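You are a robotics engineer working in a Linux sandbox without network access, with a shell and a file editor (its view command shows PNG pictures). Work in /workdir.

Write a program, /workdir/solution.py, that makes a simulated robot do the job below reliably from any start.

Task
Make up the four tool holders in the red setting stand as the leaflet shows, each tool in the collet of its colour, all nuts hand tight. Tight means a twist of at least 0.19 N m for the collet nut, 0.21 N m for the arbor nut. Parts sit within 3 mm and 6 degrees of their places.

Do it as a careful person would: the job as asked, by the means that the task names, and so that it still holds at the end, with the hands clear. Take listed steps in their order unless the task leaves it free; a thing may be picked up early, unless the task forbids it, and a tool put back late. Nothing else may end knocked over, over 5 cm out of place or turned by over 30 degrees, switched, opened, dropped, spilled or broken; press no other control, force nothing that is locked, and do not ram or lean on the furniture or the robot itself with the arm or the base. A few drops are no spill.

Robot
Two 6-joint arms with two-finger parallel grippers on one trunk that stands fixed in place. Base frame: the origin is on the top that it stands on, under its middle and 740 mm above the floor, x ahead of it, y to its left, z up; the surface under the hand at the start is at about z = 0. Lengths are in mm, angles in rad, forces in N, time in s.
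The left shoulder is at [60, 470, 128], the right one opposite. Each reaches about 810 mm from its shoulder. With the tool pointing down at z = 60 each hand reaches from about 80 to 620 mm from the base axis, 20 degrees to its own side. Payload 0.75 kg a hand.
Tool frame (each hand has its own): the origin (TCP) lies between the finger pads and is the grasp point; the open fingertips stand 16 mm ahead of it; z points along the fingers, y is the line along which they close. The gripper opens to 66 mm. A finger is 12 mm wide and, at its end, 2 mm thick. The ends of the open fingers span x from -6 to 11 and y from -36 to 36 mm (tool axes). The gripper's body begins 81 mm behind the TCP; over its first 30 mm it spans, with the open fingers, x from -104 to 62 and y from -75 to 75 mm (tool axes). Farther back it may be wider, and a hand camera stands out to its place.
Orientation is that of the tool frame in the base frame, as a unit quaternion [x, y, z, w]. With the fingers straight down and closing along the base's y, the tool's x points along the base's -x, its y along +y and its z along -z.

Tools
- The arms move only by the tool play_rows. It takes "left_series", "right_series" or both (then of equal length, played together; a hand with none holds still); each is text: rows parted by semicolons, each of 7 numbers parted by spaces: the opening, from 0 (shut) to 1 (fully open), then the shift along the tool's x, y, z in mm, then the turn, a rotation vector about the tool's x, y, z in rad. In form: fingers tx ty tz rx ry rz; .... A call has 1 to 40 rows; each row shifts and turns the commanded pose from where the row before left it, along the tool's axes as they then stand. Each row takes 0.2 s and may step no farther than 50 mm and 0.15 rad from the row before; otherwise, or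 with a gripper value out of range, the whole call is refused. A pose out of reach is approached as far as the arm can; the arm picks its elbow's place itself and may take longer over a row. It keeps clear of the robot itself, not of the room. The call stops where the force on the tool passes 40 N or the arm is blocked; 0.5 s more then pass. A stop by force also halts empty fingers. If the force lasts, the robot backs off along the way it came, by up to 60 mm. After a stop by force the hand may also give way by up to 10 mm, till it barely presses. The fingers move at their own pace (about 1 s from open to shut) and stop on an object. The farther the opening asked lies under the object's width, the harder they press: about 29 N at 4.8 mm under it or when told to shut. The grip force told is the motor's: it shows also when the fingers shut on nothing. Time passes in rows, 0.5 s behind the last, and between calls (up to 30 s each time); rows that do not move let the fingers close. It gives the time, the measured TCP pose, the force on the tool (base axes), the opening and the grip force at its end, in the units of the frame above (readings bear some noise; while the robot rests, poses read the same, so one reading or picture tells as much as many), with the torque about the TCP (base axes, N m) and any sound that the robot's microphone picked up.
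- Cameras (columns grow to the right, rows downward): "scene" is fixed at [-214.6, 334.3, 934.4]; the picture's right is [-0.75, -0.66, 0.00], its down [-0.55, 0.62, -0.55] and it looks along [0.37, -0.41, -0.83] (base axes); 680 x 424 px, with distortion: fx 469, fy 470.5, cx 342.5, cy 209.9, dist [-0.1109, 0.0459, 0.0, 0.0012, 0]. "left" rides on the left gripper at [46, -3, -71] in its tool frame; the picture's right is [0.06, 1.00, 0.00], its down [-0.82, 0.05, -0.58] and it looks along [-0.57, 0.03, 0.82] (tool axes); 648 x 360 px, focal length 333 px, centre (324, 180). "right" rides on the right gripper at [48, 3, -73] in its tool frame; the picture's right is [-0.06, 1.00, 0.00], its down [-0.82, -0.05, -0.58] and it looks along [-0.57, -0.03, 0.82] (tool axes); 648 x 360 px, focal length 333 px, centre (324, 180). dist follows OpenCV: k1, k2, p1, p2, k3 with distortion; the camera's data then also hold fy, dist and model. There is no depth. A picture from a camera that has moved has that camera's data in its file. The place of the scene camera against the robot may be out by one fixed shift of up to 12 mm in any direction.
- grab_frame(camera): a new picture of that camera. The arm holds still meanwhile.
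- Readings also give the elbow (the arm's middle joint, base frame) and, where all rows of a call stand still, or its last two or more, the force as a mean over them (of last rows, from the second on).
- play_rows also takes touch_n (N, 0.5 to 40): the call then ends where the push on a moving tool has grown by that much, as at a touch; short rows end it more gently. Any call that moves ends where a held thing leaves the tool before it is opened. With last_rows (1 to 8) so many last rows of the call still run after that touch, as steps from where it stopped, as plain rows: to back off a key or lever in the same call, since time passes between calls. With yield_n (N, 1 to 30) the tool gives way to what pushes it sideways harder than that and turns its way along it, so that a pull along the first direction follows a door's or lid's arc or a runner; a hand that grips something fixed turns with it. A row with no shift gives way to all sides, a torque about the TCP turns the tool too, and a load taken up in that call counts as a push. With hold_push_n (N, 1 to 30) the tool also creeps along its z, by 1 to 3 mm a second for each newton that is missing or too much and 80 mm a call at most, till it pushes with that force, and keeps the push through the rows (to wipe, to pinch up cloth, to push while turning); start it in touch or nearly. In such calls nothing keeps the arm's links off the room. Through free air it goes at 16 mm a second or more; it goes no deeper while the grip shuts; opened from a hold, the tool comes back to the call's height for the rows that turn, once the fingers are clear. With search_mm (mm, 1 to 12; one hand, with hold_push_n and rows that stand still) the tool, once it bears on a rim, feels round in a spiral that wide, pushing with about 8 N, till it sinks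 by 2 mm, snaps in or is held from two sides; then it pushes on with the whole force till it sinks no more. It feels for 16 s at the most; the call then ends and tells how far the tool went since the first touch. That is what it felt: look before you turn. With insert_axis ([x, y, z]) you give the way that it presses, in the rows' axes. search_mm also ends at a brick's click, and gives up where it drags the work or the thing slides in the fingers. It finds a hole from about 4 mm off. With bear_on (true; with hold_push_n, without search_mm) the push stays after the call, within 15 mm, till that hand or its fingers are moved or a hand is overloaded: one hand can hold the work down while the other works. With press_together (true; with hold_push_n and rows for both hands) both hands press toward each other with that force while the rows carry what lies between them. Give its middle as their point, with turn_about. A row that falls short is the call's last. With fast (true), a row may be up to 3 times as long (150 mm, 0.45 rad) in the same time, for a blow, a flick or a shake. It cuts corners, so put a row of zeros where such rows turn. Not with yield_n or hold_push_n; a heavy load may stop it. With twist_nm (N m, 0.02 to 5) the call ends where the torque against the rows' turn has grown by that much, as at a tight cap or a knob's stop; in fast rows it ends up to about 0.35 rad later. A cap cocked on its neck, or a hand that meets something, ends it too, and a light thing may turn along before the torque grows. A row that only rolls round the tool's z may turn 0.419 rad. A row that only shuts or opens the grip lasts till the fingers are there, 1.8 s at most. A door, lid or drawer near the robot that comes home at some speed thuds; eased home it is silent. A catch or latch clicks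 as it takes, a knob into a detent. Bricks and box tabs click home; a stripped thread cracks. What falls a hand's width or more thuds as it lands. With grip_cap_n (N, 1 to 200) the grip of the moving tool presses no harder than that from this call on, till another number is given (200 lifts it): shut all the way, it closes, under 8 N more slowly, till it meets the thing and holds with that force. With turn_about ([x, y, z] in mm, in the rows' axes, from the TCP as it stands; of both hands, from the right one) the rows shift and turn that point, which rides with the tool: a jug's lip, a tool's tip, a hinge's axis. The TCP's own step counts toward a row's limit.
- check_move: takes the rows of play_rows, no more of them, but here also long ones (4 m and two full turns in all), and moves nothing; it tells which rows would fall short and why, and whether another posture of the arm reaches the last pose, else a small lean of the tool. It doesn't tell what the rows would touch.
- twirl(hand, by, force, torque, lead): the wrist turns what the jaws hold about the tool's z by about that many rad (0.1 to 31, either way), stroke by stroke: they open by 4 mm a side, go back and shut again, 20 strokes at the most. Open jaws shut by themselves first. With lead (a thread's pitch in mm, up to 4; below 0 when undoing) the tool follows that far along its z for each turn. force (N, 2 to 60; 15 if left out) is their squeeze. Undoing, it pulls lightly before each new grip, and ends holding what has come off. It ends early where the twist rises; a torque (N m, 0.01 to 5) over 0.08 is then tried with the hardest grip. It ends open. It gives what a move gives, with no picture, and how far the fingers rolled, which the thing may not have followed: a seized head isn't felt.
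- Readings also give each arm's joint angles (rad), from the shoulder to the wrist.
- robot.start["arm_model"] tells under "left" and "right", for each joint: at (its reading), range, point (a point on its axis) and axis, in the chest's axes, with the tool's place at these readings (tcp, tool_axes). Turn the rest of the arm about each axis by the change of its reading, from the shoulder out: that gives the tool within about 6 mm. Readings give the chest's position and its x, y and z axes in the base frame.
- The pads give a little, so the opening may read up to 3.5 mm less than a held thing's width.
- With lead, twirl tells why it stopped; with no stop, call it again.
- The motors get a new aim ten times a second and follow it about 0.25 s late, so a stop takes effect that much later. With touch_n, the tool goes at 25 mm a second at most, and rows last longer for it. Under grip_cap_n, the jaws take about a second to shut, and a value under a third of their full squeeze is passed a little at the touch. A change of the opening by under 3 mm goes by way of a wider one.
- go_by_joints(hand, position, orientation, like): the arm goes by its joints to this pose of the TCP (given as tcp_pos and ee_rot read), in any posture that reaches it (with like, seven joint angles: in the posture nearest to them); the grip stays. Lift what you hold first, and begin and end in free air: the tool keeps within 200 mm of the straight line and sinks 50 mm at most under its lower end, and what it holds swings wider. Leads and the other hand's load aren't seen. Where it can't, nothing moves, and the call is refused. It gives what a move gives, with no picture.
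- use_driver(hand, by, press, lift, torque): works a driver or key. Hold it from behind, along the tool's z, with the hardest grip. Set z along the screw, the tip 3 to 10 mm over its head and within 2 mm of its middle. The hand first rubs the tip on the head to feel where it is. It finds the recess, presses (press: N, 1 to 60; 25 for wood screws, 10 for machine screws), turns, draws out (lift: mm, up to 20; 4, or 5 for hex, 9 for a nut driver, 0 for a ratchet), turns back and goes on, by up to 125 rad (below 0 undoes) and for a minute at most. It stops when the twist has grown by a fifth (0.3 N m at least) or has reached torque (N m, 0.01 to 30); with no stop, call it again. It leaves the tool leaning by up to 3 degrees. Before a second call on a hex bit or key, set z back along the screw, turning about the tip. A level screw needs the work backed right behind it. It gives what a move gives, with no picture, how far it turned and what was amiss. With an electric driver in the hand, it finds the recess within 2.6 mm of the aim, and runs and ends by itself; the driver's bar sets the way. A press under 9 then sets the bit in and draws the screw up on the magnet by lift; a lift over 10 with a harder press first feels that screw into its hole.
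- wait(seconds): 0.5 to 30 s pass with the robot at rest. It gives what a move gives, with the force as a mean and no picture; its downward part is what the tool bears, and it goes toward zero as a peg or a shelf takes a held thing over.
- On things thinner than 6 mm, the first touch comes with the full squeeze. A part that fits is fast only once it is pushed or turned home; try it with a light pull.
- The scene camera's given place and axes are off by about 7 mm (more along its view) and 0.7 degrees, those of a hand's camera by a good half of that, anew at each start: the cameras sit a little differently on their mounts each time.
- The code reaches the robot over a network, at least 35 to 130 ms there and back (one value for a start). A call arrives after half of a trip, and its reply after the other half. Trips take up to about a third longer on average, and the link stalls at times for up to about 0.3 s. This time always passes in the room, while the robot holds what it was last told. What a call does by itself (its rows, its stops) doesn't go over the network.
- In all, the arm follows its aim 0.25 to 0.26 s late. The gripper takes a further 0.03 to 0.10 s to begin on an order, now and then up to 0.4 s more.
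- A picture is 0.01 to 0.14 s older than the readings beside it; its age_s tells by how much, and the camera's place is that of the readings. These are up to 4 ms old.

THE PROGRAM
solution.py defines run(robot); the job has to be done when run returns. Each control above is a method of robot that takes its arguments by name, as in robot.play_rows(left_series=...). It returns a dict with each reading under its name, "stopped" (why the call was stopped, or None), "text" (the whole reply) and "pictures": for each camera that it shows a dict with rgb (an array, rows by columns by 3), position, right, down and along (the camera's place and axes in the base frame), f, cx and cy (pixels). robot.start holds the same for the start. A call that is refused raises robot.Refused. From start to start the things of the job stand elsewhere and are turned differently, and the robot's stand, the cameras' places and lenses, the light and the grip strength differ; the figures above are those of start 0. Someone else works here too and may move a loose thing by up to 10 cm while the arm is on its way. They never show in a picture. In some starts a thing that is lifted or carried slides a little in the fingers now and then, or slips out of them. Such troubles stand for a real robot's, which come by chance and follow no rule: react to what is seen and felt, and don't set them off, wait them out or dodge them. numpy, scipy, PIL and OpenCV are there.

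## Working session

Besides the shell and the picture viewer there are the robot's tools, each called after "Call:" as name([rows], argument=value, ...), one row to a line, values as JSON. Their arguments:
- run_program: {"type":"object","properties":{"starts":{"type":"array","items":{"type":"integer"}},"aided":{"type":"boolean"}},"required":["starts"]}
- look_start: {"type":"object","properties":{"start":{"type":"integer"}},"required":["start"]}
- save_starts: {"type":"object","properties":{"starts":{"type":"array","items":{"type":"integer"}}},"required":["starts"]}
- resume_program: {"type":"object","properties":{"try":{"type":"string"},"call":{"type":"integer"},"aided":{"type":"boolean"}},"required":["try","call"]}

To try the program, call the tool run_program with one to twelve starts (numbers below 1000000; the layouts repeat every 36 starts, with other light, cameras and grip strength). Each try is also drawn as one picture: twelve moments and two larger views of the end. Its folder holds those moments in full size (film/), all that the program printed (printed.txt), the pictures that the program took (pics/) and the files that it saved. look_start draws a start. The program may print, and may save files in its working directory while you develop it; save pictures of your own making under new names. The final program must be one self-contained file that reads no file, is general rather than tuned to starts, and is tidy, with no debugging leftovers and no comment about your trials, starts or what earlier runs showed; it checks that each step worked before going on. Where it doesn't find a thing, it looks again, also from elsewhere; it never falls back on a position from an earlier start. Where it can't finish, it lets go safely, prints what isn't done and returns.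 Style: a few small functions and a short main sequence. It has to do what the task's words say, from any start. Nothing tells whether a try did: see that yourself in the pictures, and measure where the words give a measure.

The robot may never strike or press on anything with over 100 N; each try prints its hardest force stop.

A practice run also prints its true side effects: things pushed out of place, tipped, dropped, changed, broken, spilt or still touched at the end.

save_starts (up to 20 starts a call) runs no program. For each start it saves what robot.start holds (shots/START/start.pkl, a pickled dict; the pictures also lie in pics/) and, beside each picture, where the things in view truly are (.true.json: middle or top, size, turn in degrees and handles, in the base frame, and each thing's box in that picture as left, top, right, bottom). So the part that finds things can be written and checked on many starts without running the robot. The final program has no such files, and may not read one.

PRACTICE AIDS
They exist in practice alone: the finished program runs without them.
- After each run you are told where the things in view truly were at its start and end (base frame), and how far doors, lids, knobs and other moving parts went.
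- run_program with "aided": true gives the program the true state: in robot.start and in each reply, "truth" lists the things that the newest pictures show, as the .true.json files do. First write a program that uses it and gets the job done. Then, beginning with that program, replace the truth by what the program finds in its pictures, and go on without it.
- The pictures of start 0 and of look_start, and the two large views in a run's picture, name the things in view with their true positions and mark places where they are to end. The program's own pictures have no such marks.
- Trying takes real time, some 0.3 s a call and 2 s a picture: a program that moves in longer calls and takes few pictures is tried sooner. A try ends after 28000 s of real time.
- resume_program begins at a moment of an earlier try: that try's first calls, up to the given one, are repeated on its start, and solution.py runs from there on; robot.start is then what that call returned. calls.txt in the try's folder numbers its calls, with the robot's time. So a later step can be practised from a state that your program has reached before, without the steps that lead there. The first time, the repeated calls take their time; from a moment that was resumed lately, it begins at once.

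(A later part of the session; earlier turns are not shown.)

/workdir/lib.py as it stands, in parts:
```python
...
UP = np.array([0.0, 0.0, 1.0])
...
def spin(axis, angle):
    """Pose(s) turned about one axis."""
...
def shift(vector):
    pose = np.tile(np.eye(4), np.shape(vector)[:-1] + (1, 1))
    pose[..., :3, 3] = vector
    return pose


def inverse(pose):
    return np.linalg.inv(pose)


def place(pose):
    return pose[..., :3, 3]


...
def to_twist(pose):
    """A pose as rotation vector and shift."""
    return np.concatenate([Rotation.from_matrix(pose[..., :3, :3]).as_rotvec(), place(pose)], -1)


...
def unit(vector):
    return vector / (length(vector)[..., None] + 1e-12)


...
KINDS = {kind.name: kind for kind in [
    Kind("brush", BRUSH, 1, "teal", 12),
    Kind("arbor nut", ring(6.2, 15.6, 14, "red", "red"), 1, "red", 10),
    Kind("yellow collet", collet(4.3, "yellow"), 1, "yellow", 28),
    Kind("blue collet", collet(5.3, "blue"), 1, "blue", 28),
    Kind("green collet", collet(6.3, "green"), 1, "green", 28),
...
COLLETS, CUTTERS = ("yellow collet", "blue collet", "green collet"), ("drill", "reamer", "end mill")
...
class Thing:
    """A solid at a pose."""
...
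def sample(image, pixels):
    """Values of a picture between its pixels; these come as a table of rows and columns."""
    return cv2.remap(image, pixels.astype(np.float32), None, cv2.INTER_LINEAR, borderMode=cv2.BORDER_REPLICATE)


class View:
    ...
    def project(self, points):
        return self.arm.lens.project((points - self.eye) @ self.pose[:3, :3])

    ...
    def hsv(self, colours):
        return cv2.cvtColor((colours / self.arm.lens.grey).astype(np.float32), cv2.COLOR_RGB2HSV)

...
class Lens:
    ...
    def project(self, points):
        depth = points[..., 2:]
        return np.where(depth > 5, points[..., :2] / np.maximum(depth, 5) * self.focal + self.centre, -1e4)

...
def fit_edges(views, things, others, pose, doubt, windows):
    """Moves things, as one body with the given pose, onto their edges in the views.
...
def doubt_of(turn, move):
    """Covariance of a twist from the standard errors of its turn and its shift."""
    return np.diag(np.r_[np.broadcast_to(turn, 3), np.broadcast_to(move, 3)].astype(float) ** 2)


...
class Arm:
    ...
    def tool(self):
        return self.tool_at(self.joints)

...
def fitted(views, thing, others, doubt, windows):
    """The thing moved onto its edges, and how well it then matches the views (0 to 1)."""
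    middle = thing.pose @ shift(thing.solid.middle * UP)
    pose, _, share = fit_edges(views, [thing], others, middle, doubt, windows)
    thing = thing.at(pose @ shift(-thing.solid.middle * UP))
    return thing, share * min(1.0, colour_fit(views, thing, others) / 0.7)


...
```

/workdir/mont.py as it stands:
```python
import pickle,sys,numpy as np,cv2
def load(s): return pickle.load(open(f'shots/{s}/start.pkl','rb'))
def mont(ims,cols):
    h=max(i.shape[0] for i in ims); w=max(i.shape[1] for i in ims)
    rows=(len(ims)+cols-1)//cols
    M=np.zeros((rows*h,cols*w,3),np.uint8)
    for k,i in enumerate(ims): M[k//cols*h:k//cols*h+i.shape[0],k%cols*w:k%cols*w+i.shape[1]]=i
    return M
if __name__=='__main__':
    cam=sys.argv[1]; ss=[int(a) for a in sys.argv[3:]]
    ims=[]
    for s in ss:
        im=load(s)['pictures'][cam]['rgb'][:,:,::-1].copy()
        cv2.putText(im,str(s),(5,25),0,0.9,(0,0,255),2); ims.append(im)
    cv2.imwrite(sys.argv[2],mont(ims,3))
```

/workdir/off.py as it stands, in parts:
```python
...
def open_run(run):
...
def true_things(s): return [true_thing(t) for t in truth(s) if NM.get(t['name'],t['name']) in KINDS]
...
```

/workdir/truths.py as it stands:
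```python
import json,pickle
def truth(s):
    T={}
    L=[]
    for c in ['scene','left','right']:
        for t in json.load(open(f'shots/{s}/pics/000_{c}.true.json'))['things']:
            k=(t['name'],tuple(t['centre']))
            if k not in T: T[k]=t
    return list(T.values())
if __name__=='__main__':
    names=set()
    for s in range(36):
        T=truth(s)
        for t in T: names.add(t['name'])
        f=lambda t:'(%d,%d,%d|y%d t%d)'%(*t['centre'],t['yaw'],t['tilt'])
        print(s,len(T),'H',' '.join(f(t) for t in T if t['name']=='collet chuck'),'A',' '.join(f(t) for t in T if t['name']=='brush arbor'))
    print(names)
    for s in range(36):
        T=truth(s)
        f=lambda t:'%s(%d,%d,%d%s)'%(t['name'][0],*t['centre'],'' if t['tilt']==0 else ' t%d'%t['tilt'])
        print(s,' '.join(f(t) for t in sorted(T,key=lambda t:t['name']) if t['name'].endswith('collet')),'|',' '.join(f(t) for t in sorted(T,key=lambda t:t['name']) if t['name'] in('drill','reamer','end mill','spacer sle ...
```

```bash
cd /workdir && for s in 0 8; do echo == $s; sed -n '/CHECKPOINT/,$p' runs/018_start$s/log.txt | grep -v '^ \|^Trace' | cut -c1-520; done
```

```text
== 0
[ 141.0 c70 p33] CHECKPOINT survey call 70
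[ 141.0 c70 p33] PLAN arbor cost 5.3 from [369.08 215.82  23.17] to [292.51 -99.21 100.  ] [0. 0. 1.] cpu 0.2
[ 166.8 c72 p34] look arbor pic 33 match 0.45 [-0.24  0.19 -0.71] at [362.3  218.48  22.47] [ 0.94 -0.35 -0.  ]
[ 170.8 c75 p34] gripped arbor left h 10 tilt -50 cost 3.3 open 61 miss 1.5 0.5 gap 44.3 [ 0.08  1.04 -0.  ]
[ 172.8 c77 p34] check 30 26 {'stopped': None, 'every row is in reach': '', 'truth': [{'name': 'collet chuck', 'centre': [167.0, 158.0, 22.0], 'size': [43.0, 45.0, 126.0], 'yaw': -90.0, 'tilt': 90, 'foot_top_z': [0.0, 43.0]}, {'name': 'yellow collet', 'centre': [491.0, -497.0, 17.0], 'size': [25.0, 25.0, 34.0], 'yaw': -177.0, 'tilt': 0, 'foot_top_z': [0.0, 34.0]}, {'name': 'drill', 'centre': [415.0, -369.0, 56.0], 'size': [8.0, 8.0, 95.0], 'yaw': -88.0, 'tilt': 0, 'foot_top_z': [8.0, 103.0]}, {'name': 'collet chuck
[ 179.4 c79 p35] load arbor pic 34 share 0.63 gap 44.3 [-0.28 -0.37 -0.34 -0.35 -0.15 -0.74]
[ 179.4 c79 p35] target share 0.89 [-0.    0.05  0.  ]
[ 181.0 c81 p35] over miss 2.0 [-0.38 -0.04 56.06]
[ 184.9 c84 p35] put at [ 0.78 -0.86 -0.26]
[ 201.5 c90 p36] look arbor pic 35 match 0.47 [ 0.05  1.63 -2.43] at [292.53 -97.53  89.57] [0. 0. 1.]
[ 212.4 c94 p36]   CALL play_rows {'twist_nm': 0.25, 'hold_push_n': 4} stopped None |  F[2.4, -3.2, 6.8] T[-0.12, -0.02, 0.2] gap 15.8
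[ 212.4 c94 p36] keyed z -10.538990824697407 turn 3.4909999999999997
[ 215.1 c97 p37] look arbor pic 36 match 0.56 [-0.27 -1.89  0.6 ] at [292.28 -99.38  83.17] [-0.   -0.01  1.  ]
[ 215.1 c97 p37]    TRUE brush arbor [295.0, -97.0, 91.0] yaw 89.0 tilt 0 [14.0, 168.0]
[ 215.1 c97 p37] PLAN chuck cost 4.3 from [164.22 157.4   21.01] to [292.27 -14.21 100.  ] [0. 0. 1.] cpu 2.4
[ 224.7 c100 p38] look chuck pic 37 match 0.51 [-0.89  0.55 -1.7 ] at [163.35 150.96  19.24] [ 0.   -1.   -0.01]
[ 229.3 c103 p38] gripped chuck left h 10 tilt 50 cost 2.1 open 61 miss 1.6 0.5 gap 43.0 [-0.69  0.64  1.35]
[ 231.1 c105 p38] check 30 26 {'stopped': None, 'every row is in reach': '', 'truth': [{'name': 'collet chuck', 'centre': [167.0, 158.0, 67.0], 'size': [43.0, 45.0, 126.0], 'yaw': 146.0, 'tilt': 90, 'foot_top_z': [45.0, 89.0]}, {'name': 'yellow collet', 'centre': [491.0, -497.0, 17.0], 'size': [25.0, 25.0, 34.0], 'yaw': -177.0, 'tilt': 0, 'foot_top_z': [0.0, 34.0]}, {'name': 'drill', 'centre': [415.0, -369.0, 56.0], 'size': [8.0, 8.0, 95.0], 'yaw': -88.0, 'tilt': 0, 'foot_top_z': [8.0, 103.0]}, {'name': 'collet chu
[ 237.7 c107 p39] load chuck pic 38 share 0.57 gap 42.8 [ 0.1  -0.01 -0.13  1.11 -0.03 -1.76]
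[ 237.7 c107 p39] target share 0.00 [0. 0. 0.]
[ 239.2 c109 p39] over miss 1.5 [-1.4   0.05 57.55]
[ 241.4 c110 p39] put at [1.02 0.21 0.78]
[ 251.4 c116 p40] look chuck pic 39 match 0.52 [-0.18 -0.21 -2.46] at [292.11 -14.42  89.54] [0. 0. 1.]
[ 258.5 c121 p40]   CALL play_rows {'twist_nm': 0.25, 'hold_push_n': 4} stopped stopped in row 15 (right hand): the torque grew by the amount asked; the commanded pose is now the measured one |  F[-0.2, -0.4, -0.4] T[0.14, 0.08, 0.18] gap 31.3
[ 258.5 c121 p40] keyed z -4.486181467223673 turn -1.3420000000000003
[ 261.1 c124 p41] look chuck pic 40 match 0.49 [ 0.36 -0.57  0.07] at [292.47 -15.04  82.61] [ 0.   -0.01  1.  ]
[ 261.1 c124 p41]    TRUE collet chuck [295.0, -13.0, 77.0] yaw -90.0 tilt 0 [14.0, 140.0]
[ 261.1 c124 p41]    TRUE collet chuck [185.0, 236.0, 22.0] yaw 129.0 tilt 90 [0.0, 43.0]
[ 261.1 c124 p41]    TRUE collet chuck [376.0, -5.0, 20.0] yaw 145.0 tilt 81 [-11.0, 51.0]
[ 261.1 c124 p41] PLAN green collet cost 0.0 from [ 435.92 -118.04   17.25] to [292.27 -14.21 127.  ] [0. 0. 1.] cpu 0.1
[ 264.9 c126 p42] look green collet pic 41 match 0.56 [-1.27 -1.33 -0.36] at [ 434.66 -119.38   -0.11] [-0. -0.  1.]
[ 269.0 c130 p42] gripped green collet right h 31 tilt 0 cost 0.4 open 41 miss 0.9 1.3 gap 24.2 [ 0.36  0.17 -0.  ]
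[ 270.7 c132 p42] check 8 8 {'stopped': None, 'every row is in reach': '', 'truth': [{'name': 'collet chuck', 'centre': [295.0, -13.0, 77.0], 'size': [43.0, 45.0, 126.0], 'yaw': -90.0, 'tilt': 0, 'foot_top_z': [14.0, 140.0]}, {'name': 'yellow collet', 'centre': [491.0, -497.0, 17.0], 'size': [25.0, 25.0, 34.0], 'yaw': -177.0, 'tilt': 0, 'foot_top_z': [0.0, 34.0]}, {'name': 'drill', 'centre': [415.0, -369.0, 56.0], 'size': [8.0, 8.0, 95.0], 'yaw': -88.0, 'tilt': 0, 'foot_top_z': [8.0, 103.0]}, {'name': 'collet chuck
[ 272.9 c134 p43] load green collet pic 42 share 0.39 gap 24.2 [ 0.26 -1.1  -0.01 -0.67 -0.45  1.43]
[ 272.9 c134 p43] target share 0.29 [ 0.67 -1.46 -0.22]
[ 275.3 c137 p43] over miss 0.3 [-0.05  0.14 17.76]
[ 276.6 c138 p43] put at [ 0.11  0.4  -3.14]
[ 279.5 c142 p44] look green collet pic 43 match 0.61 [ 1.02 -1.31 -1.85] at [293.22 -15.33 118.15] [ 0.   -0.01  1.  ]
[ 279.5 c142 p44]    TRUE green collet [296.0, -13.0, 135.0] yaw -150.0 tilt 0 [118.0, 152.0]
[ 279.5 c142 p44] PLAN end mill cost 0.0 from [ 410.57 -297.16   49.57] to [292.27 -14.21 120.  ] [0. 0. 1.] cpu 0.1
[ 282.3 c144 p45] look end mill pic 44 match 0.14 [-2.02 -2.36 -0.19] at [ 408.63 -299.56    7.88] [-0.  0.  1.]
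[ 282.3 c144 p45] Traceback (most recent call last):
<run_path>.Trouble: the end mill is not where it was

[ 282.3 c144 p45] END cpu 30
== 8
[ 136.7 c71 p33] CHECKPOINT survey call 71
[ 136.7 c71 p33] PLAN arbor cost 5.5 from [235.67 377.34  22.26] to [ 300.96 -197.96  100.  ] [0. 0. 1.] cpu 0.2
[ 163.6 c73 p34] look arbor pic 33 match 0.47 [-0.53 -0.1   0.47] at [234.61 370.25  22.64] [0.08 1.   0.01]
[ 166.9 c76 p34]   CALL play_rows {} stopped None | left hand out of reach, approached as far as the arm can: row 4 (row 4: the arm would meet the robot's body; short by 5.0 mm and 0.0 rad) F[0.0, 0.9, 2.5] T[0.0, 0.06, -0.01] gap 61.0
[ 167.7 c77 p34]   CALL play_rows {} stopped None | left hand out of reach, approached as far as the arm can: row 1 (row 1: the arm would meet the robot's body; short by 6.0 mm and 0.017 rad) F[1.1, 0.8, 1.5] T[0.05, 0.08, -0.04] gap 61.0
[ 168.5 c78 p34]   CALL play_rows {} stopped None | left hand out of reach, approached as far as the arm can: row 1 (row 1: the arm would meet the robot's body; short by 5.0 mm and 0.017 rad) F[0.9, 0.2, 1.1] T[-0.02, 0.07, -0.06] gap 61.0
[ 169.3 c79 p34]   CALL play_rows {} stopped None | left hand out of reach, approached as far as the arm can: row 1 (row 1: the arm would meet the robot's body; short by 5.0 mm and 0.017 rad) F[0.7, 0.7, 1.6] T[0.01, 0.01, -0.01] gap 61.0
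[ 170.1 c80 p34]   CALL play_rows {} stopped None | left hand out of reach, approached as far as the arm can: row 1 (row 1: the arm would meet the robot's body; short by 5.0 mm and 0.017 rad) F[0.0, 0.4, 2.3] T[-0.02, 0.09, -0.05] gap 61.0
[ 171.6 c81 p34] gripped arbor left h 10 tilt -50 cost 3.8 open 61 miss 1.5 5.1 gap 45.6 [-0.18 -0.52  0.38]
[ 173.2 c83 p34] check 64 45 {'stopped': None, 'every row is in reach': '', 'truth': [{'name': 'collet chuck', 'centre': [420.0, 26.0, 22.0], 'size': [43.0, 45.0, 126.0], 'yaw': -172.0, 'tilt': 90, 'foot_top_z': [0.0, 43.0]}, {'name': 'yellow collet', 'centre': [529.0, -499.0, 17.0], 'size': [25.0, 25.0, 34.0], 'yaw': 9.0, 'tilt': 0, 'foot_top_z': [0.0, 34.0]}, {'name': 'drill', 'centre': [443.0, -453.0, 56.0], 'size': [8.0, 8.0, 95.0], 'yaw': -86.0, 'tilt': 0, 'foot_top_z': [8.0, 103.0]}, {'name': 'collet chuck', 
[ 187.4 c86 p35] load arbor pic 34 share 0.54 gap 45.6 [-0.04  0.17 -0.03  1.9   0.07 -1.3 ]
[ 187.4 c86 p35] target share 0.65 [-0.87 -0.4  -0.07]
[ 191.8 c91 p35] over miss 3.7 [ 1.75  1.59 60.92]
[ 196.6 c95 p35] put at [ 0.51  0.33 -1.16]
[ 207.6 c101 p36] look arbor pic 35 match 0.48 [ 0.44  1.25 -0.78] at [ 300.54 -197.13   91.15] [0. 0. 1.]
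[ 219.6 c104 p36]   CALL play_rows {'twist_nm': 0.25, 'hold_push_n': 4} stopped None |  F[3.3, 9.8, -0.3] T[0.03, 0.19, 0.3] gap 9.6
[ 219.6 c104 p36] keyed z -8.971445528159961 turn 3.4850000000000003
[ 222.2 c107 p37] look arbor pic 36 match 0.51 [-0.41 -1.9  -0.68] at [ 300.13 -199.11   83.47] [-0.    0.01  1.  ]
[ 222.2 c107 p37]    TRUE brush arbor [295.0, -198.0, 91.0] yaw -91.0 tilt 0 [14.0, 168.0]
[ 222.2 c107 p37] PLAN chuck cost 5.5 from [228.04   9.02  20.83] to [ 300.33 -112.97  100.  ] [0. 0. 1.] cpu 0.8
[ 227.6 c109 p38] look chuck pic 37 match 0.47 [-0.06  3.19  1.45] at [221.07  11.12  21.95] [-0.99 -0.16 -0.05]
[ 231.8 c112 p38] gripped chuck right h 10 tilt -70 cost 2.9 open 61 miss 1.3 0.5 gap 42.6 [ 0.66 -0.45  1.35]
[ 233.6 c114 p38] check 52 35 {'stopped': None, 'every row is in reach': '', 'truth': [{'name': 'collet chuck', 'centre': [420.0, 26.0, 22.0], 'size': [43.0, 45.0, 126.0], 'yaw': -172.0, 'tilt': 90, 'foot_top_z': [0.0, 43.0]}, {'name': 'yellow collet', 'centre': [529.0, -499.0, 17.0], 'size': [25.0, 25.0, 34.0], 'yaw': 9.0, 'tilt': 0, 'foot_top_z': [0.0, 34.0]}, {'name': 'drill', 'centre': [443.0, -453.0, 56.0], 'size': [8.0, 8.0, 95.0], 'yaw': -86.0, 'tilt': 0, 'foot_top_z': [8.0, 103.0]}, {'name': 'collet chuck',
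[ 245.3 c117 p39] load chuck pic 38 share 0.51 gap 42.6 [ 0.12 -1.34  0.33 -1.34 -0.06 -0.62]
[ 245.3 c117 p39] target share 0.32 [ 0.57 -0.04  0.15]
[ 248.1 c120 p39] over miss 1.9 [ 1.24 -0.65 56.95]
[ 251.9 c123 p39] put at [ 0.6   0.28 -0.57]
[ 258.1 c128 p40] look chuck pic 39 match 0.35 [ 0.25 -0.18 -1.04] at [ 301.18 -113.21   91.11] [ 0. -0.  1.]
[ 265.3 c131 p40]   CALL play_rows {'twist_nm': 0.25, 'hold_push_n': 4} stopped stopped in row 20 (right hand): the torque grew by the amount asked; the commanded pose is now the measured one |  F[0.5, 0.2, -0.7] T[-0.03, -0.01, 0.06] gap 31.4
[ 265.3 c131 p40] keyed z -4.647938439750902 turn -2.0869999999999997
[ 267.9 c134 p41] look chuck pic 40 match 0.35 [-0.39  0.23 -0.72] at [ 300.77 -112.93   83.39] [ 0. -0.  1.]
[ 267.9 c134 p41]    TRUE collet chuck [420.0, 26.0, 22.0] yaw -172.0 tilt 90 [0.0, 43.0]
[ 267.9 c134 p41]    TRUE collet chuck [295.0, -113.0, 77.0] yaw -91.0 tilt 0 [14.0, 140.0]
[ 267.9 c134 p41]    TRUE collet chuck [372.0, -58.0, 22.0] yaw 28.0 tilt 90 [0.0, 43.0]
[ 267.9 c134 p41] PLAN green collet cost 0.1 from [184.17 -75.67  17.15] to [ 300.33 -112.97  127.  ] [0. 0. 1.] cpu 0.1
[ 270.0 c136 p42] look green collet pic 41 match 0.55 [0.87 0.38 0.01] at [185.03 -75.3    0.16] [0. 0. 1.]
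[ 273.7 c139 p42] gripped green collet right h 31 tilt 0 cost 0.4 open 41 miss 1.9 1.1 gap 24.0 [0.78 0.1  1.34]
[ 275.5 c141 p42] check 10 10 {'stopped': None, 'every row is in reach': '', 'truth': [{'name': 'collet chuck', 'centre': [420.0, 26.0, 22.0], 'size': [43.0, 45.0, 126.0], 'yaw': -172.0, 'tilt': 90, 'foot_top_z': [0.0, 43.0]}, {'name': 'yellow collet', 'centre': [529.0, -499.0, 17.0], 'size': [25.0, 25.0, 34.0], 'yaw': 9.0, 'tilt': 0, 'foot_top_z': [0.0, 34.0]}, {'name': 'drill', 'centre': [443.0, -453.0, 56.0], 'size': [8.0, 8.0, 95.0], 'yaw': -86.0, 'tilt': 0, 'foot_top_z': [8.0, 103.0]}, {'name': 'collet chuck',
[ 278.2 c143 p43] load green collet pic 42 share 0.36 gap 24.0 [ 0.09 -0.91 -0.    0.29 -0.08 -0.19]
[ 278.2 c143 p43] target share 0.33 [ 0.21 -0.78 -0.21]
[ 280.8 c146 p43] over miss 0.6 [ 0.22  0.3  17.48]
[ 282.1 c147 p43] put at [-0.81 -0.83 -0.09]
[ 285.4 c151 p44] look green collet pic 43 match 0.49 [-0.37 -0.21 -0.6 ] at [ 300.21 -114.02  119.19] [-0.  0.  1.]
[ 285.4 c151 p44]    TRUE green collet [295.0, -113.0, 135.0] yaw -55.0 tilt 0 [118.0, 152.0]
[ 285.4 c151 p44] PLAN end mill cost 0.0 from [ 445.98 -380.3    49.42] to [ 300.33 -112.97  120.  ] [0. 0. 1.] cpu 0.1
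[ 288.3 c153 p45] look end mill pic 44 match 0.00 [-0.81 -1.31 -0.19] at [ 445.25 -381.62    7.73] [-0.  0.  1.]
[ 288.3 c153 p45] Traceback (most recent call last):
<run_path>.Trouble: the end mill is not where it was

[ 288.3 c153 p45] END cpu 30
```

```bash
cd /workdir && for s in 1 11; do echo == $s; sed -n '/CHECKPOINT/,$p' runs/018_start$s/log.txt | cut -c1-520; done
```

```text
== 1
[ 142.1 c68 p32] CHECKPOINT survey call 68
[ 142.1 c68 p32] PLAN arbor cost 7.1 from [ 80.6  213.8   19.69] to [ 298.03 -198.26  100.  ] [0. 0. 1.] cpu 0.2
[ 169.2 c70 p33] look arbor pic 32 match 0.42 [-1.85 -1.19  1.97] at [ 71.99 214.4   21.61] [ 0.97 -0.26  0.01]
[ 175.3 c75 p33] gripped arbor left h 10 tilt 80 cost 3.7 open 61 miss 0.7 0.8 gap 43.7 [0.75 0.27 0.09]
[ 177.0 c77 p33] check 25 23 {'stopped': None, 'every row is in reach': '', 'truth': [{'name': 'collet chuck', 'centre': [354.0, 326.0, 22.0], 'size': [43.0, 45.0, 126.0], 'yaw': 114.0, 'tilt': 90, 'foot_top_z': [0.0, 43.0]}, {'name': 'yellow collet', 'centre': [165.0, -159.0, 17.0], 'size': [25.0, 25.0, 34.0], 'yaw': -92.0, 'tilt': 0, 'foot_top_z': [0.0, 34.0]}, {'name': 'drill', 'centre': [435.0, -464.0, 56.0], 'size': [8.0, 8.0, 95.0], 'yaw': -90.0, 'tilt': 0, 'foot_top_z': [8.0, 103.0]}, {'name': 'collet chuck'
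[ 182.7 c79 p34] load arbor pic 33 share 0.41 gap 42.7 [ -0.01 -11.05   0.05   0.53   0.04  -1.82]
[ 182.7 c79 p34] target share 0.00 [0. 0. 0.]
[ 187.7 c84 p34] over miss 12.9 [ 0.37 -1.51 45.13]
[ 193.2 c88 p34] put at [ 0.21 -0.19  0.79]
[ 207.7 c94 p35] look arbor pic 34 match 0.53 [-0.13 -0.51 -1.3 ] at [ 297.89 -198.76   90.7 ] [ 0. -0.  1.]
[ 220.9 c99 p35]   CALL play_rows {'twist_nm': 0.25} stopped None |  F[-4.7, -0.5, 4.0] T[0.03, 0.05, 0.05] gap 12.0
[ 220.9 c99 p35] keyed z -10.01145351370613 turn 3.501
[ 223.5 c102 p36] look arbor pic 35 match 0.54 [ 0.58  0.62 -0.02] at [ 298.31 -198.16   83.68] [0.02 0.   1.  ]
[ 223.5 c102 p36]    TRUE brush arbor [295.0, -197.0, 91.0] yaw -90.0 tilt 0 [14.0, 168.0]
[ 223.5 c102 p36] PLAN chuck cost 5.9 from [402.9    3.93  21.86] to [ 297.79 -113.26  100.  ] [0. 0. 1.] cpu 0.7
[ 229.3 c104 p37] look chuck pic 36 match 0.32 [0.19 0.22 0.56] at [409.1    0.58  22.79] [ 0.86 -0.51  0.05]
[ 240.1 c114 p37] gripped chuck right h 10 tilt -60 cost 4.8 open 61 miss 1.8 2.7 gap 44.7 [-1.17  0.1   0.01]
[ 242.0 c116 p37] check 43 28 {'stopped': None, 'every row is in reach': '', 'truth': [{'name': 'collet chuck', 'centre': [354.0, 326.0, 22.0], 'size': [43.0, 45.0, 126.0], 'yaw': 114.0, 'tilt': 90, 'foot_top_z': [0.0, 43.0]}, {'name': 'yellow collet', 'centre': [165.0, -159.0, 17.0], 'size': [25.0, 25.0, 34.0], 'yaw': -92.0, 'tilt': 0, 'foot_top_z': [0.0, 34.0]}, {'name': 'drill', 'centre': [435.0, -464.0, 56.0], 'size': [8.0, 8.0, 95.0], 'yaw': -90.0, 'tilt': 0, 'foot_top_z': [8.0, 103.0]}, {'name': 'collet chuck
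[ 252.0 c119 p38] load chuck pic 37 share 0.17 gap 44.7 [-0.04 -0.92 -0.08 -1.61  0.23 -1.2 ]
[ 252.0 c119 p38] target share 0.52 [0.42 0.47 0.02]
[ 253.0 c120 p38] over miss 1.6 [ 0.86 -0.17 56.75]
[ 258.5 c123 p38]   CALL play_rows {} stopped stopped in row 3 (right hand): the force on the tool passed its limit at 44 N (the readings are from after the stop); the commanded pose is now the measured one |  F[1.9, 1.2, -2.1] T[0.03, 0.16, -0.01] gap 37.9
[ 258.5 c123 p38] Traceback (most recent call last):
  File "solution.py", line 1698, in run
    try: f(Spy(robot))
         ~^^^^^^^^^^^^
  File "solution.py", line 1711, in run
    fit(cell,name,cell.pots[n])
    ~~~^^^^^^^^^^^^^^^^^^^^^^^^
  File "solution.py", line 1630, in fit
    put(cell, carry(cell, take.arm, take.grip, where), where)
    ~~~^^^^^^^^^^^^^^^^^^^^^^^^^^^^^^^^^^^^^^^^^^^^^^^^^^^^^^
  File "solution.py", line 1573, in put
    settle(arm, plan.tool, 1.5, step=8)
    ~~~~~~^^^^^^^^^^^^^^^^^^^^^^^^^^^^^
  File "solution.py", line 834, in settle
    glide(arm, goal, step)
    ~~~~~^^^^^^^^^^^^^^^^^
  File "solution.py", line 828, in glide
    raise Trouble("the %s hand was stopped" % arm.side)
<run_path>.Trouble: the right hand was stopped

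[ 258.5 c123 p38] END cpu 28
== 11
[ 147.2 c70 p33] CHECKPOINT survey call 70
[ 147.2 c70 p33] PLAN arbor cost 4.7 from [506.93 320.29  21.8 ] to [ 298.06 -196.66  100.  ] [0. 0. 1.] cpu 0.2
[ 174.3 c72 p34] look arbor pic 33 match 0.69 [2.23 2.18 1.06] at [514.33 317.75  22.83] [-0.74  0.67  0.01]
[ 179.4 c76 p34] gripped arbor left h 10 tilt -50 cost 3.5 open 61 miss 1.7 1.3 gap 44.9 [-1.09 -0.6  -0.08]
[ 181.2 c78 p34] check 79 56 {'stopped': None, 'every row is in reach': '', 'truth': [{'name': 'collet chuck', 'centre': [207.0, -72.0, 22.0], 'size': [43.0, 45.0, 126.0], 'yaw': 21.0, 'tilt': 90, 'foot_top_z': [0.0, 44.0]}, {'name': 'yellow collet', 'centre': [172.0, -164.0, 17.0], 'size': [25.0, 25.0, 34.0], 'yaw': 155.0, 'tilt': 0, 'foot_top_z': [0.0, 34.0]}, {'name': 'drill', 'centre': [453.0, -467.0, 56.0], 'size': [8.0, 8.0, 95.0], 'yaw': -90.0, 'tilt': 0, 'foot_top_z': [8.0, 103.0]}, {'name': 'collet chuck',
[ 198.3 c81 p35] load arbor pic 34 share 0.52 gap 44.9 [-0.1  -0.01 -0.11  0.17  0.14 -0.1 ]
[ 198.3 c81 p35] target share 0.59 [1.31 0.12 0.05]
[ 202.0 c84 p35]   CALL play_rows {} stopped stopped in row 3 (left hand): the arm was blocked; the commanded pose is now the measured one |  F[0.2, -0.9, -3.9] T[-0.06, -0.01, -0.06] gap 45.1
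[ 202.0 c84 p35] Traceback (most recent call last):
  File "solution.py", line 1698, in run
    try: f(Spy(robot))
         ~^^^^^^^^^^^^
  File "solution.py", line 1711, in run
    fit(cell,name,cell.pots[n])
    ~~~^^^^^^^^^^^^^^^^^^^^^^^^
  File "solution.py", line 1630, in fit
    put(cell, carry(cell, take.arm, take.grip, where), where)
    ~~~^^^^^^^^^^^^^^^^^^^^^^^^^^^^^^^^^^^^^^^^^^^^^^^^^^^^^^
  File "solution.py", line 1570, in put
    miss = settle(arm, part_way(plan, where.mouth + 4), 2.0 if thing.name in HOLDERS else 1.0, nose)
  File "solution.py", line 834, in settle
    glide(arm, goal, step)
    ~~~~~^^^^^^^^^^^^^^^^^
  File "solution.py", line 828, in glide
    raise Trouble("the %s hand was stopped" % arm.side)
<run_path>.Trouble: the left hand was stopped

[ 202.0 c84 p35] END cpu 28
```

```bash
cd /workdir && cat show.py && python - <<'E'
import cv2,numpy as np
L=[('018_start0',44),('018_start8',44),('018_start1',36),('018_start1',37),('018_start1',33),('018_start11',34)]
ims=[cv2.imread('runs/%s/v/%03d.png'%x) for x in L]
cv2.imwrite('tmp/a.png',np.vstack([np.hstack(ims[i:i+2]) for i in (0,2,4)]))
E
tail -8 runs/018_start11/calls.txt | cut -c1-400; ls runs/018_start11 runs/018_start11/film
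```

```text
import sys,glob,cv2
from mont import mont
d=glob.glob('runs/%s'%sys.argv[1])[0]; idx=[]
for a in sys.argv[2:]:
    idx+=list(range(int(a.split('-')[0]),int(a.split('-')[1])+1)) if '-' in a else [int(a)]
ims=[]
for i in idx:
    im=cv2.imread(d+'/v/%03d.png'%i); cv2.putText(im,str(i),(5,25),0,0.8,(0,0,255),2); ims.append(im)
cv2.imwrite('tmp/a.png',mont(ims,3 if len(ims)>4 else min(2,len(ims))))
77 181.2 s play_rows
78 181.3 s check_move
79 189.9 s play_rows
80 198.3 s play_rows
81 198.4 s grab_frame
82 199.3 s play_rows
83 200.3 s play_rows
84 202.0 s play_rows
runs/018_start11:
cal.pkl
calls.txt
ck_survey.pkl
film
film.png
log.txt
pics
printed.txt
solution.py
v

runs/018_start11/film:
00_0s.png
01_12s.png
02_26s.png
03_54s.png
04_65s.png
05_81s.png
06_93s.png
07_105s.png
08_119s.png
09_145s.png
10_190s.png
11_202s.png
```

View /workdir/tmp/a.png

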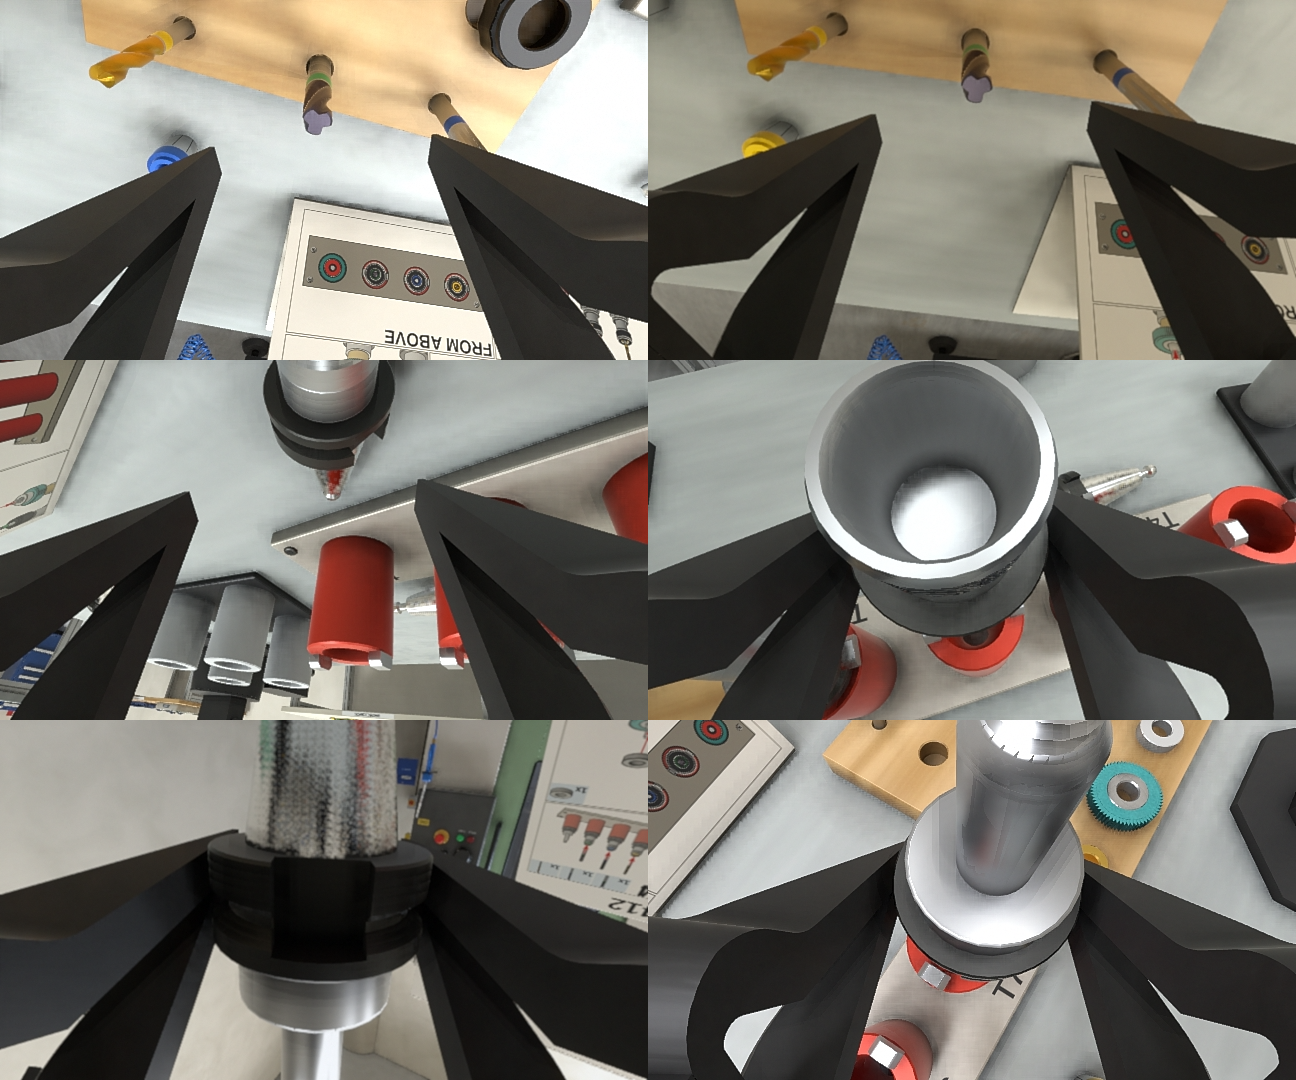

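```bash
cd /workdir && cat > t28.py <<'E'
from off import *
import lib
lib.dbg=lambda *a:None
# in-hand multi start
for run,n in [('018_start1',37),('018_start1',33),('018_start11',34),('018_start0',34),('018_start0',38),('018_start8',38)]:
    cell,views=open_run(run); v=views[n]; name,ih=v.info['held']; out=[]
    for a in range(-40,41,8):
        g=shift(place(ih)+10*ih[:3,2])@spin(Y,np.radians(a))@shift(-place(ih)-10*ih[:3,2])@ih
        t=Thing(name,KINDS[name].solid,v.tool@g)
        pose,_,share=fit_edges([v],[t],[],v.tool,doubt_of([0.01,0.08,0.01],[3,0.5,3]),(14,9,5,3,2))
        g=inverse(v.tool)@pose@g
        out.append((share,np.degrees(to_twist(g@inverse(ih))[1]),*(place(g)-place(ih))))
    print(run,n,name); print(np.array(sorted(out)[::-1][:3]))
for run,n in [('018_start0',44),('018_start8',44)]:
    cell,views=open_run(run); v=views[n]
    for t in true_things(int(run.split('start')[1])):
        if t.name in CUTTERS:
            t,m=fitted([v],t,[],doubt_of(0.02,[5,5,1]),(14,9,5,3,2))
            e=unit((v.eye-t.centre)*[1,1,0]); r=t.solid.radius
            px=v.project(place(t.pose)+r*e+np.array([35,47.5,60])[:,None]*UP)
            print(run,t.name,round(m,2),v.hsv(sample(v.rgb,px[None]))[0].ravel())
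E
python t28.py
```

```text
018_start1 37 chuck
[[ 0.31  7.02 -0.26  0.52  0.43]
 [ 0.19 14.66  1.23  0.43  2.36]
 [ 0.18 -0.98 -1.68  0.31 -1.44]]
018_start1 33 arbor
[[  0.53 -10.32   2.17   0.16  -1.36]
 [  0.53  -9.39   3.     0.15  -1.95]
 [  0.53  -9.6    2.83   0.16  -1.83]]
018_start11 34 arbor
[[ 0.58 -1.13  0.94  0.08 -1.29]
 [ 0.53 -0.01  0.17  0.16 -0.1 ]
 [ 0.26  9.09  1.49  0.21  2.49]]
018_start0 34 arbor
[[ 0.63 -0.37 -0.38 -0.07 -0.78]
 [ 0.38 -3.03 -1.23 -0.25 -1.35]
 [ 0.22  8.75  2.36  0.1   3.82]]
018_start0 38 chuck
[[ 0.53  2.9   0.89  0.08 -0.53]
 [ 0.53  0.01  1.18 -0.07 -1.85]
 [ 0.35 -6.38  0.22  0.24  1.4 ]]
018_start8 38 chuck
[[ 0.49 -1.35 -1.39 -0.11 -0.82]
 [ 0.41 -2.4   0.02 -0.13 -2.09]
 [ 0.29  2.02 -3.61 -0.07 -0.19]]
018_start0 drill 0.32 [42.44  0.79  1.03 34.45  0.87  0.94 34.42  0.86  0.85]
018_start0 reamer 0.0 [224.07   0.44   0.55  31.73   0.38   0.8   32.47   0.39   0.75]
018_start0 end mill 0.0 [55.24  0.38  0.64 25.84  0.47  0.37 29.26  0.42  0.62]
018_start8 drill 0.0 [30.8   0.42  0.8  31.95  0.41  0.78 33.05  0.42  0.85]
018_start8 reamer 0.0 [32.43  0.35  1.01 31.79  0.33  1.11 31.47  0.32  1.16]
018_start8 end mill 0.0 [32.94  0.5   0.43 33.42  0.47  0.6  65.64  0.41  0.54]
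```

View /workdir/runs/018_start11/film/11_202s.png

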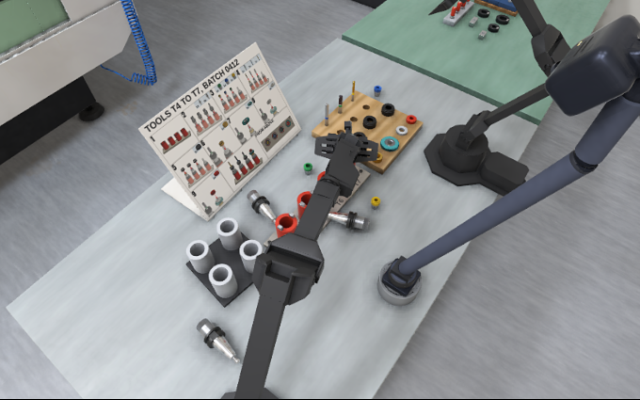

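```bash
cd /workdir && ls runs/01[2-6]_*/*.pkl | head -30; cat dev/r4.py | tail -12
```

```text
runs/012_start2/cal.pkl
runs/012_start2/ck_survey.pkl
runs/013_start2/ck_h0.pkl
runs/013_start2/ck_h1.pkl
runs/013_start2/ck_h2.pkl
runs/015_start0/cal.pkl
runs/015_start0/ck_survey.pkl
runs/015_start8/cal.pkl
runs/015_start8/ck_survey.pkl
        if not opts: continue
        (c,a,b),thing=min(opts,key=lambda o:o[0][0]); arm=a.arm
        pick(cell,thing,a); dbg('force',robot.wait(seconds=0.5)[arm.side+'_wrist_force'])
        b=stance(arm,cell.heights(),a.grip,seat,62,arm.in_hand)
        travel(arm,cell.heights(),arm.solve(b.hover),0.7)
        look_at_load(cell,arm,arm.look()); tr(name); dbg('believed',thing.at(arm.tool@arm.in_hand).centre)
        b=stance(arm,cell.heights(),a.grip,seat,55,arm.in_hand,arm.joints)
        m1=settle(arm,b.hover,2); m2=settle(arm,b.tool,1.5,step=10); dbg('miss',m1,m2)
        arm.set_opening(b.opening); arm.held=None; thing.pose=seat_of(cell,n,90)
        arm.opening=OPEN; glide(arm,b.hover); v=arm.look(); tr(name)
        seen,m=fitted([v],thing,cell.around([thing]),doubt_of(0.01,[1,1,6]),(14,9,5,3,2)); dbg('seat',m,place(inverse(cell.pot_pose(n))@seen.pose)); thing.pose=seen.pose
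        checkpoint(cell,'h%d'%n)
```

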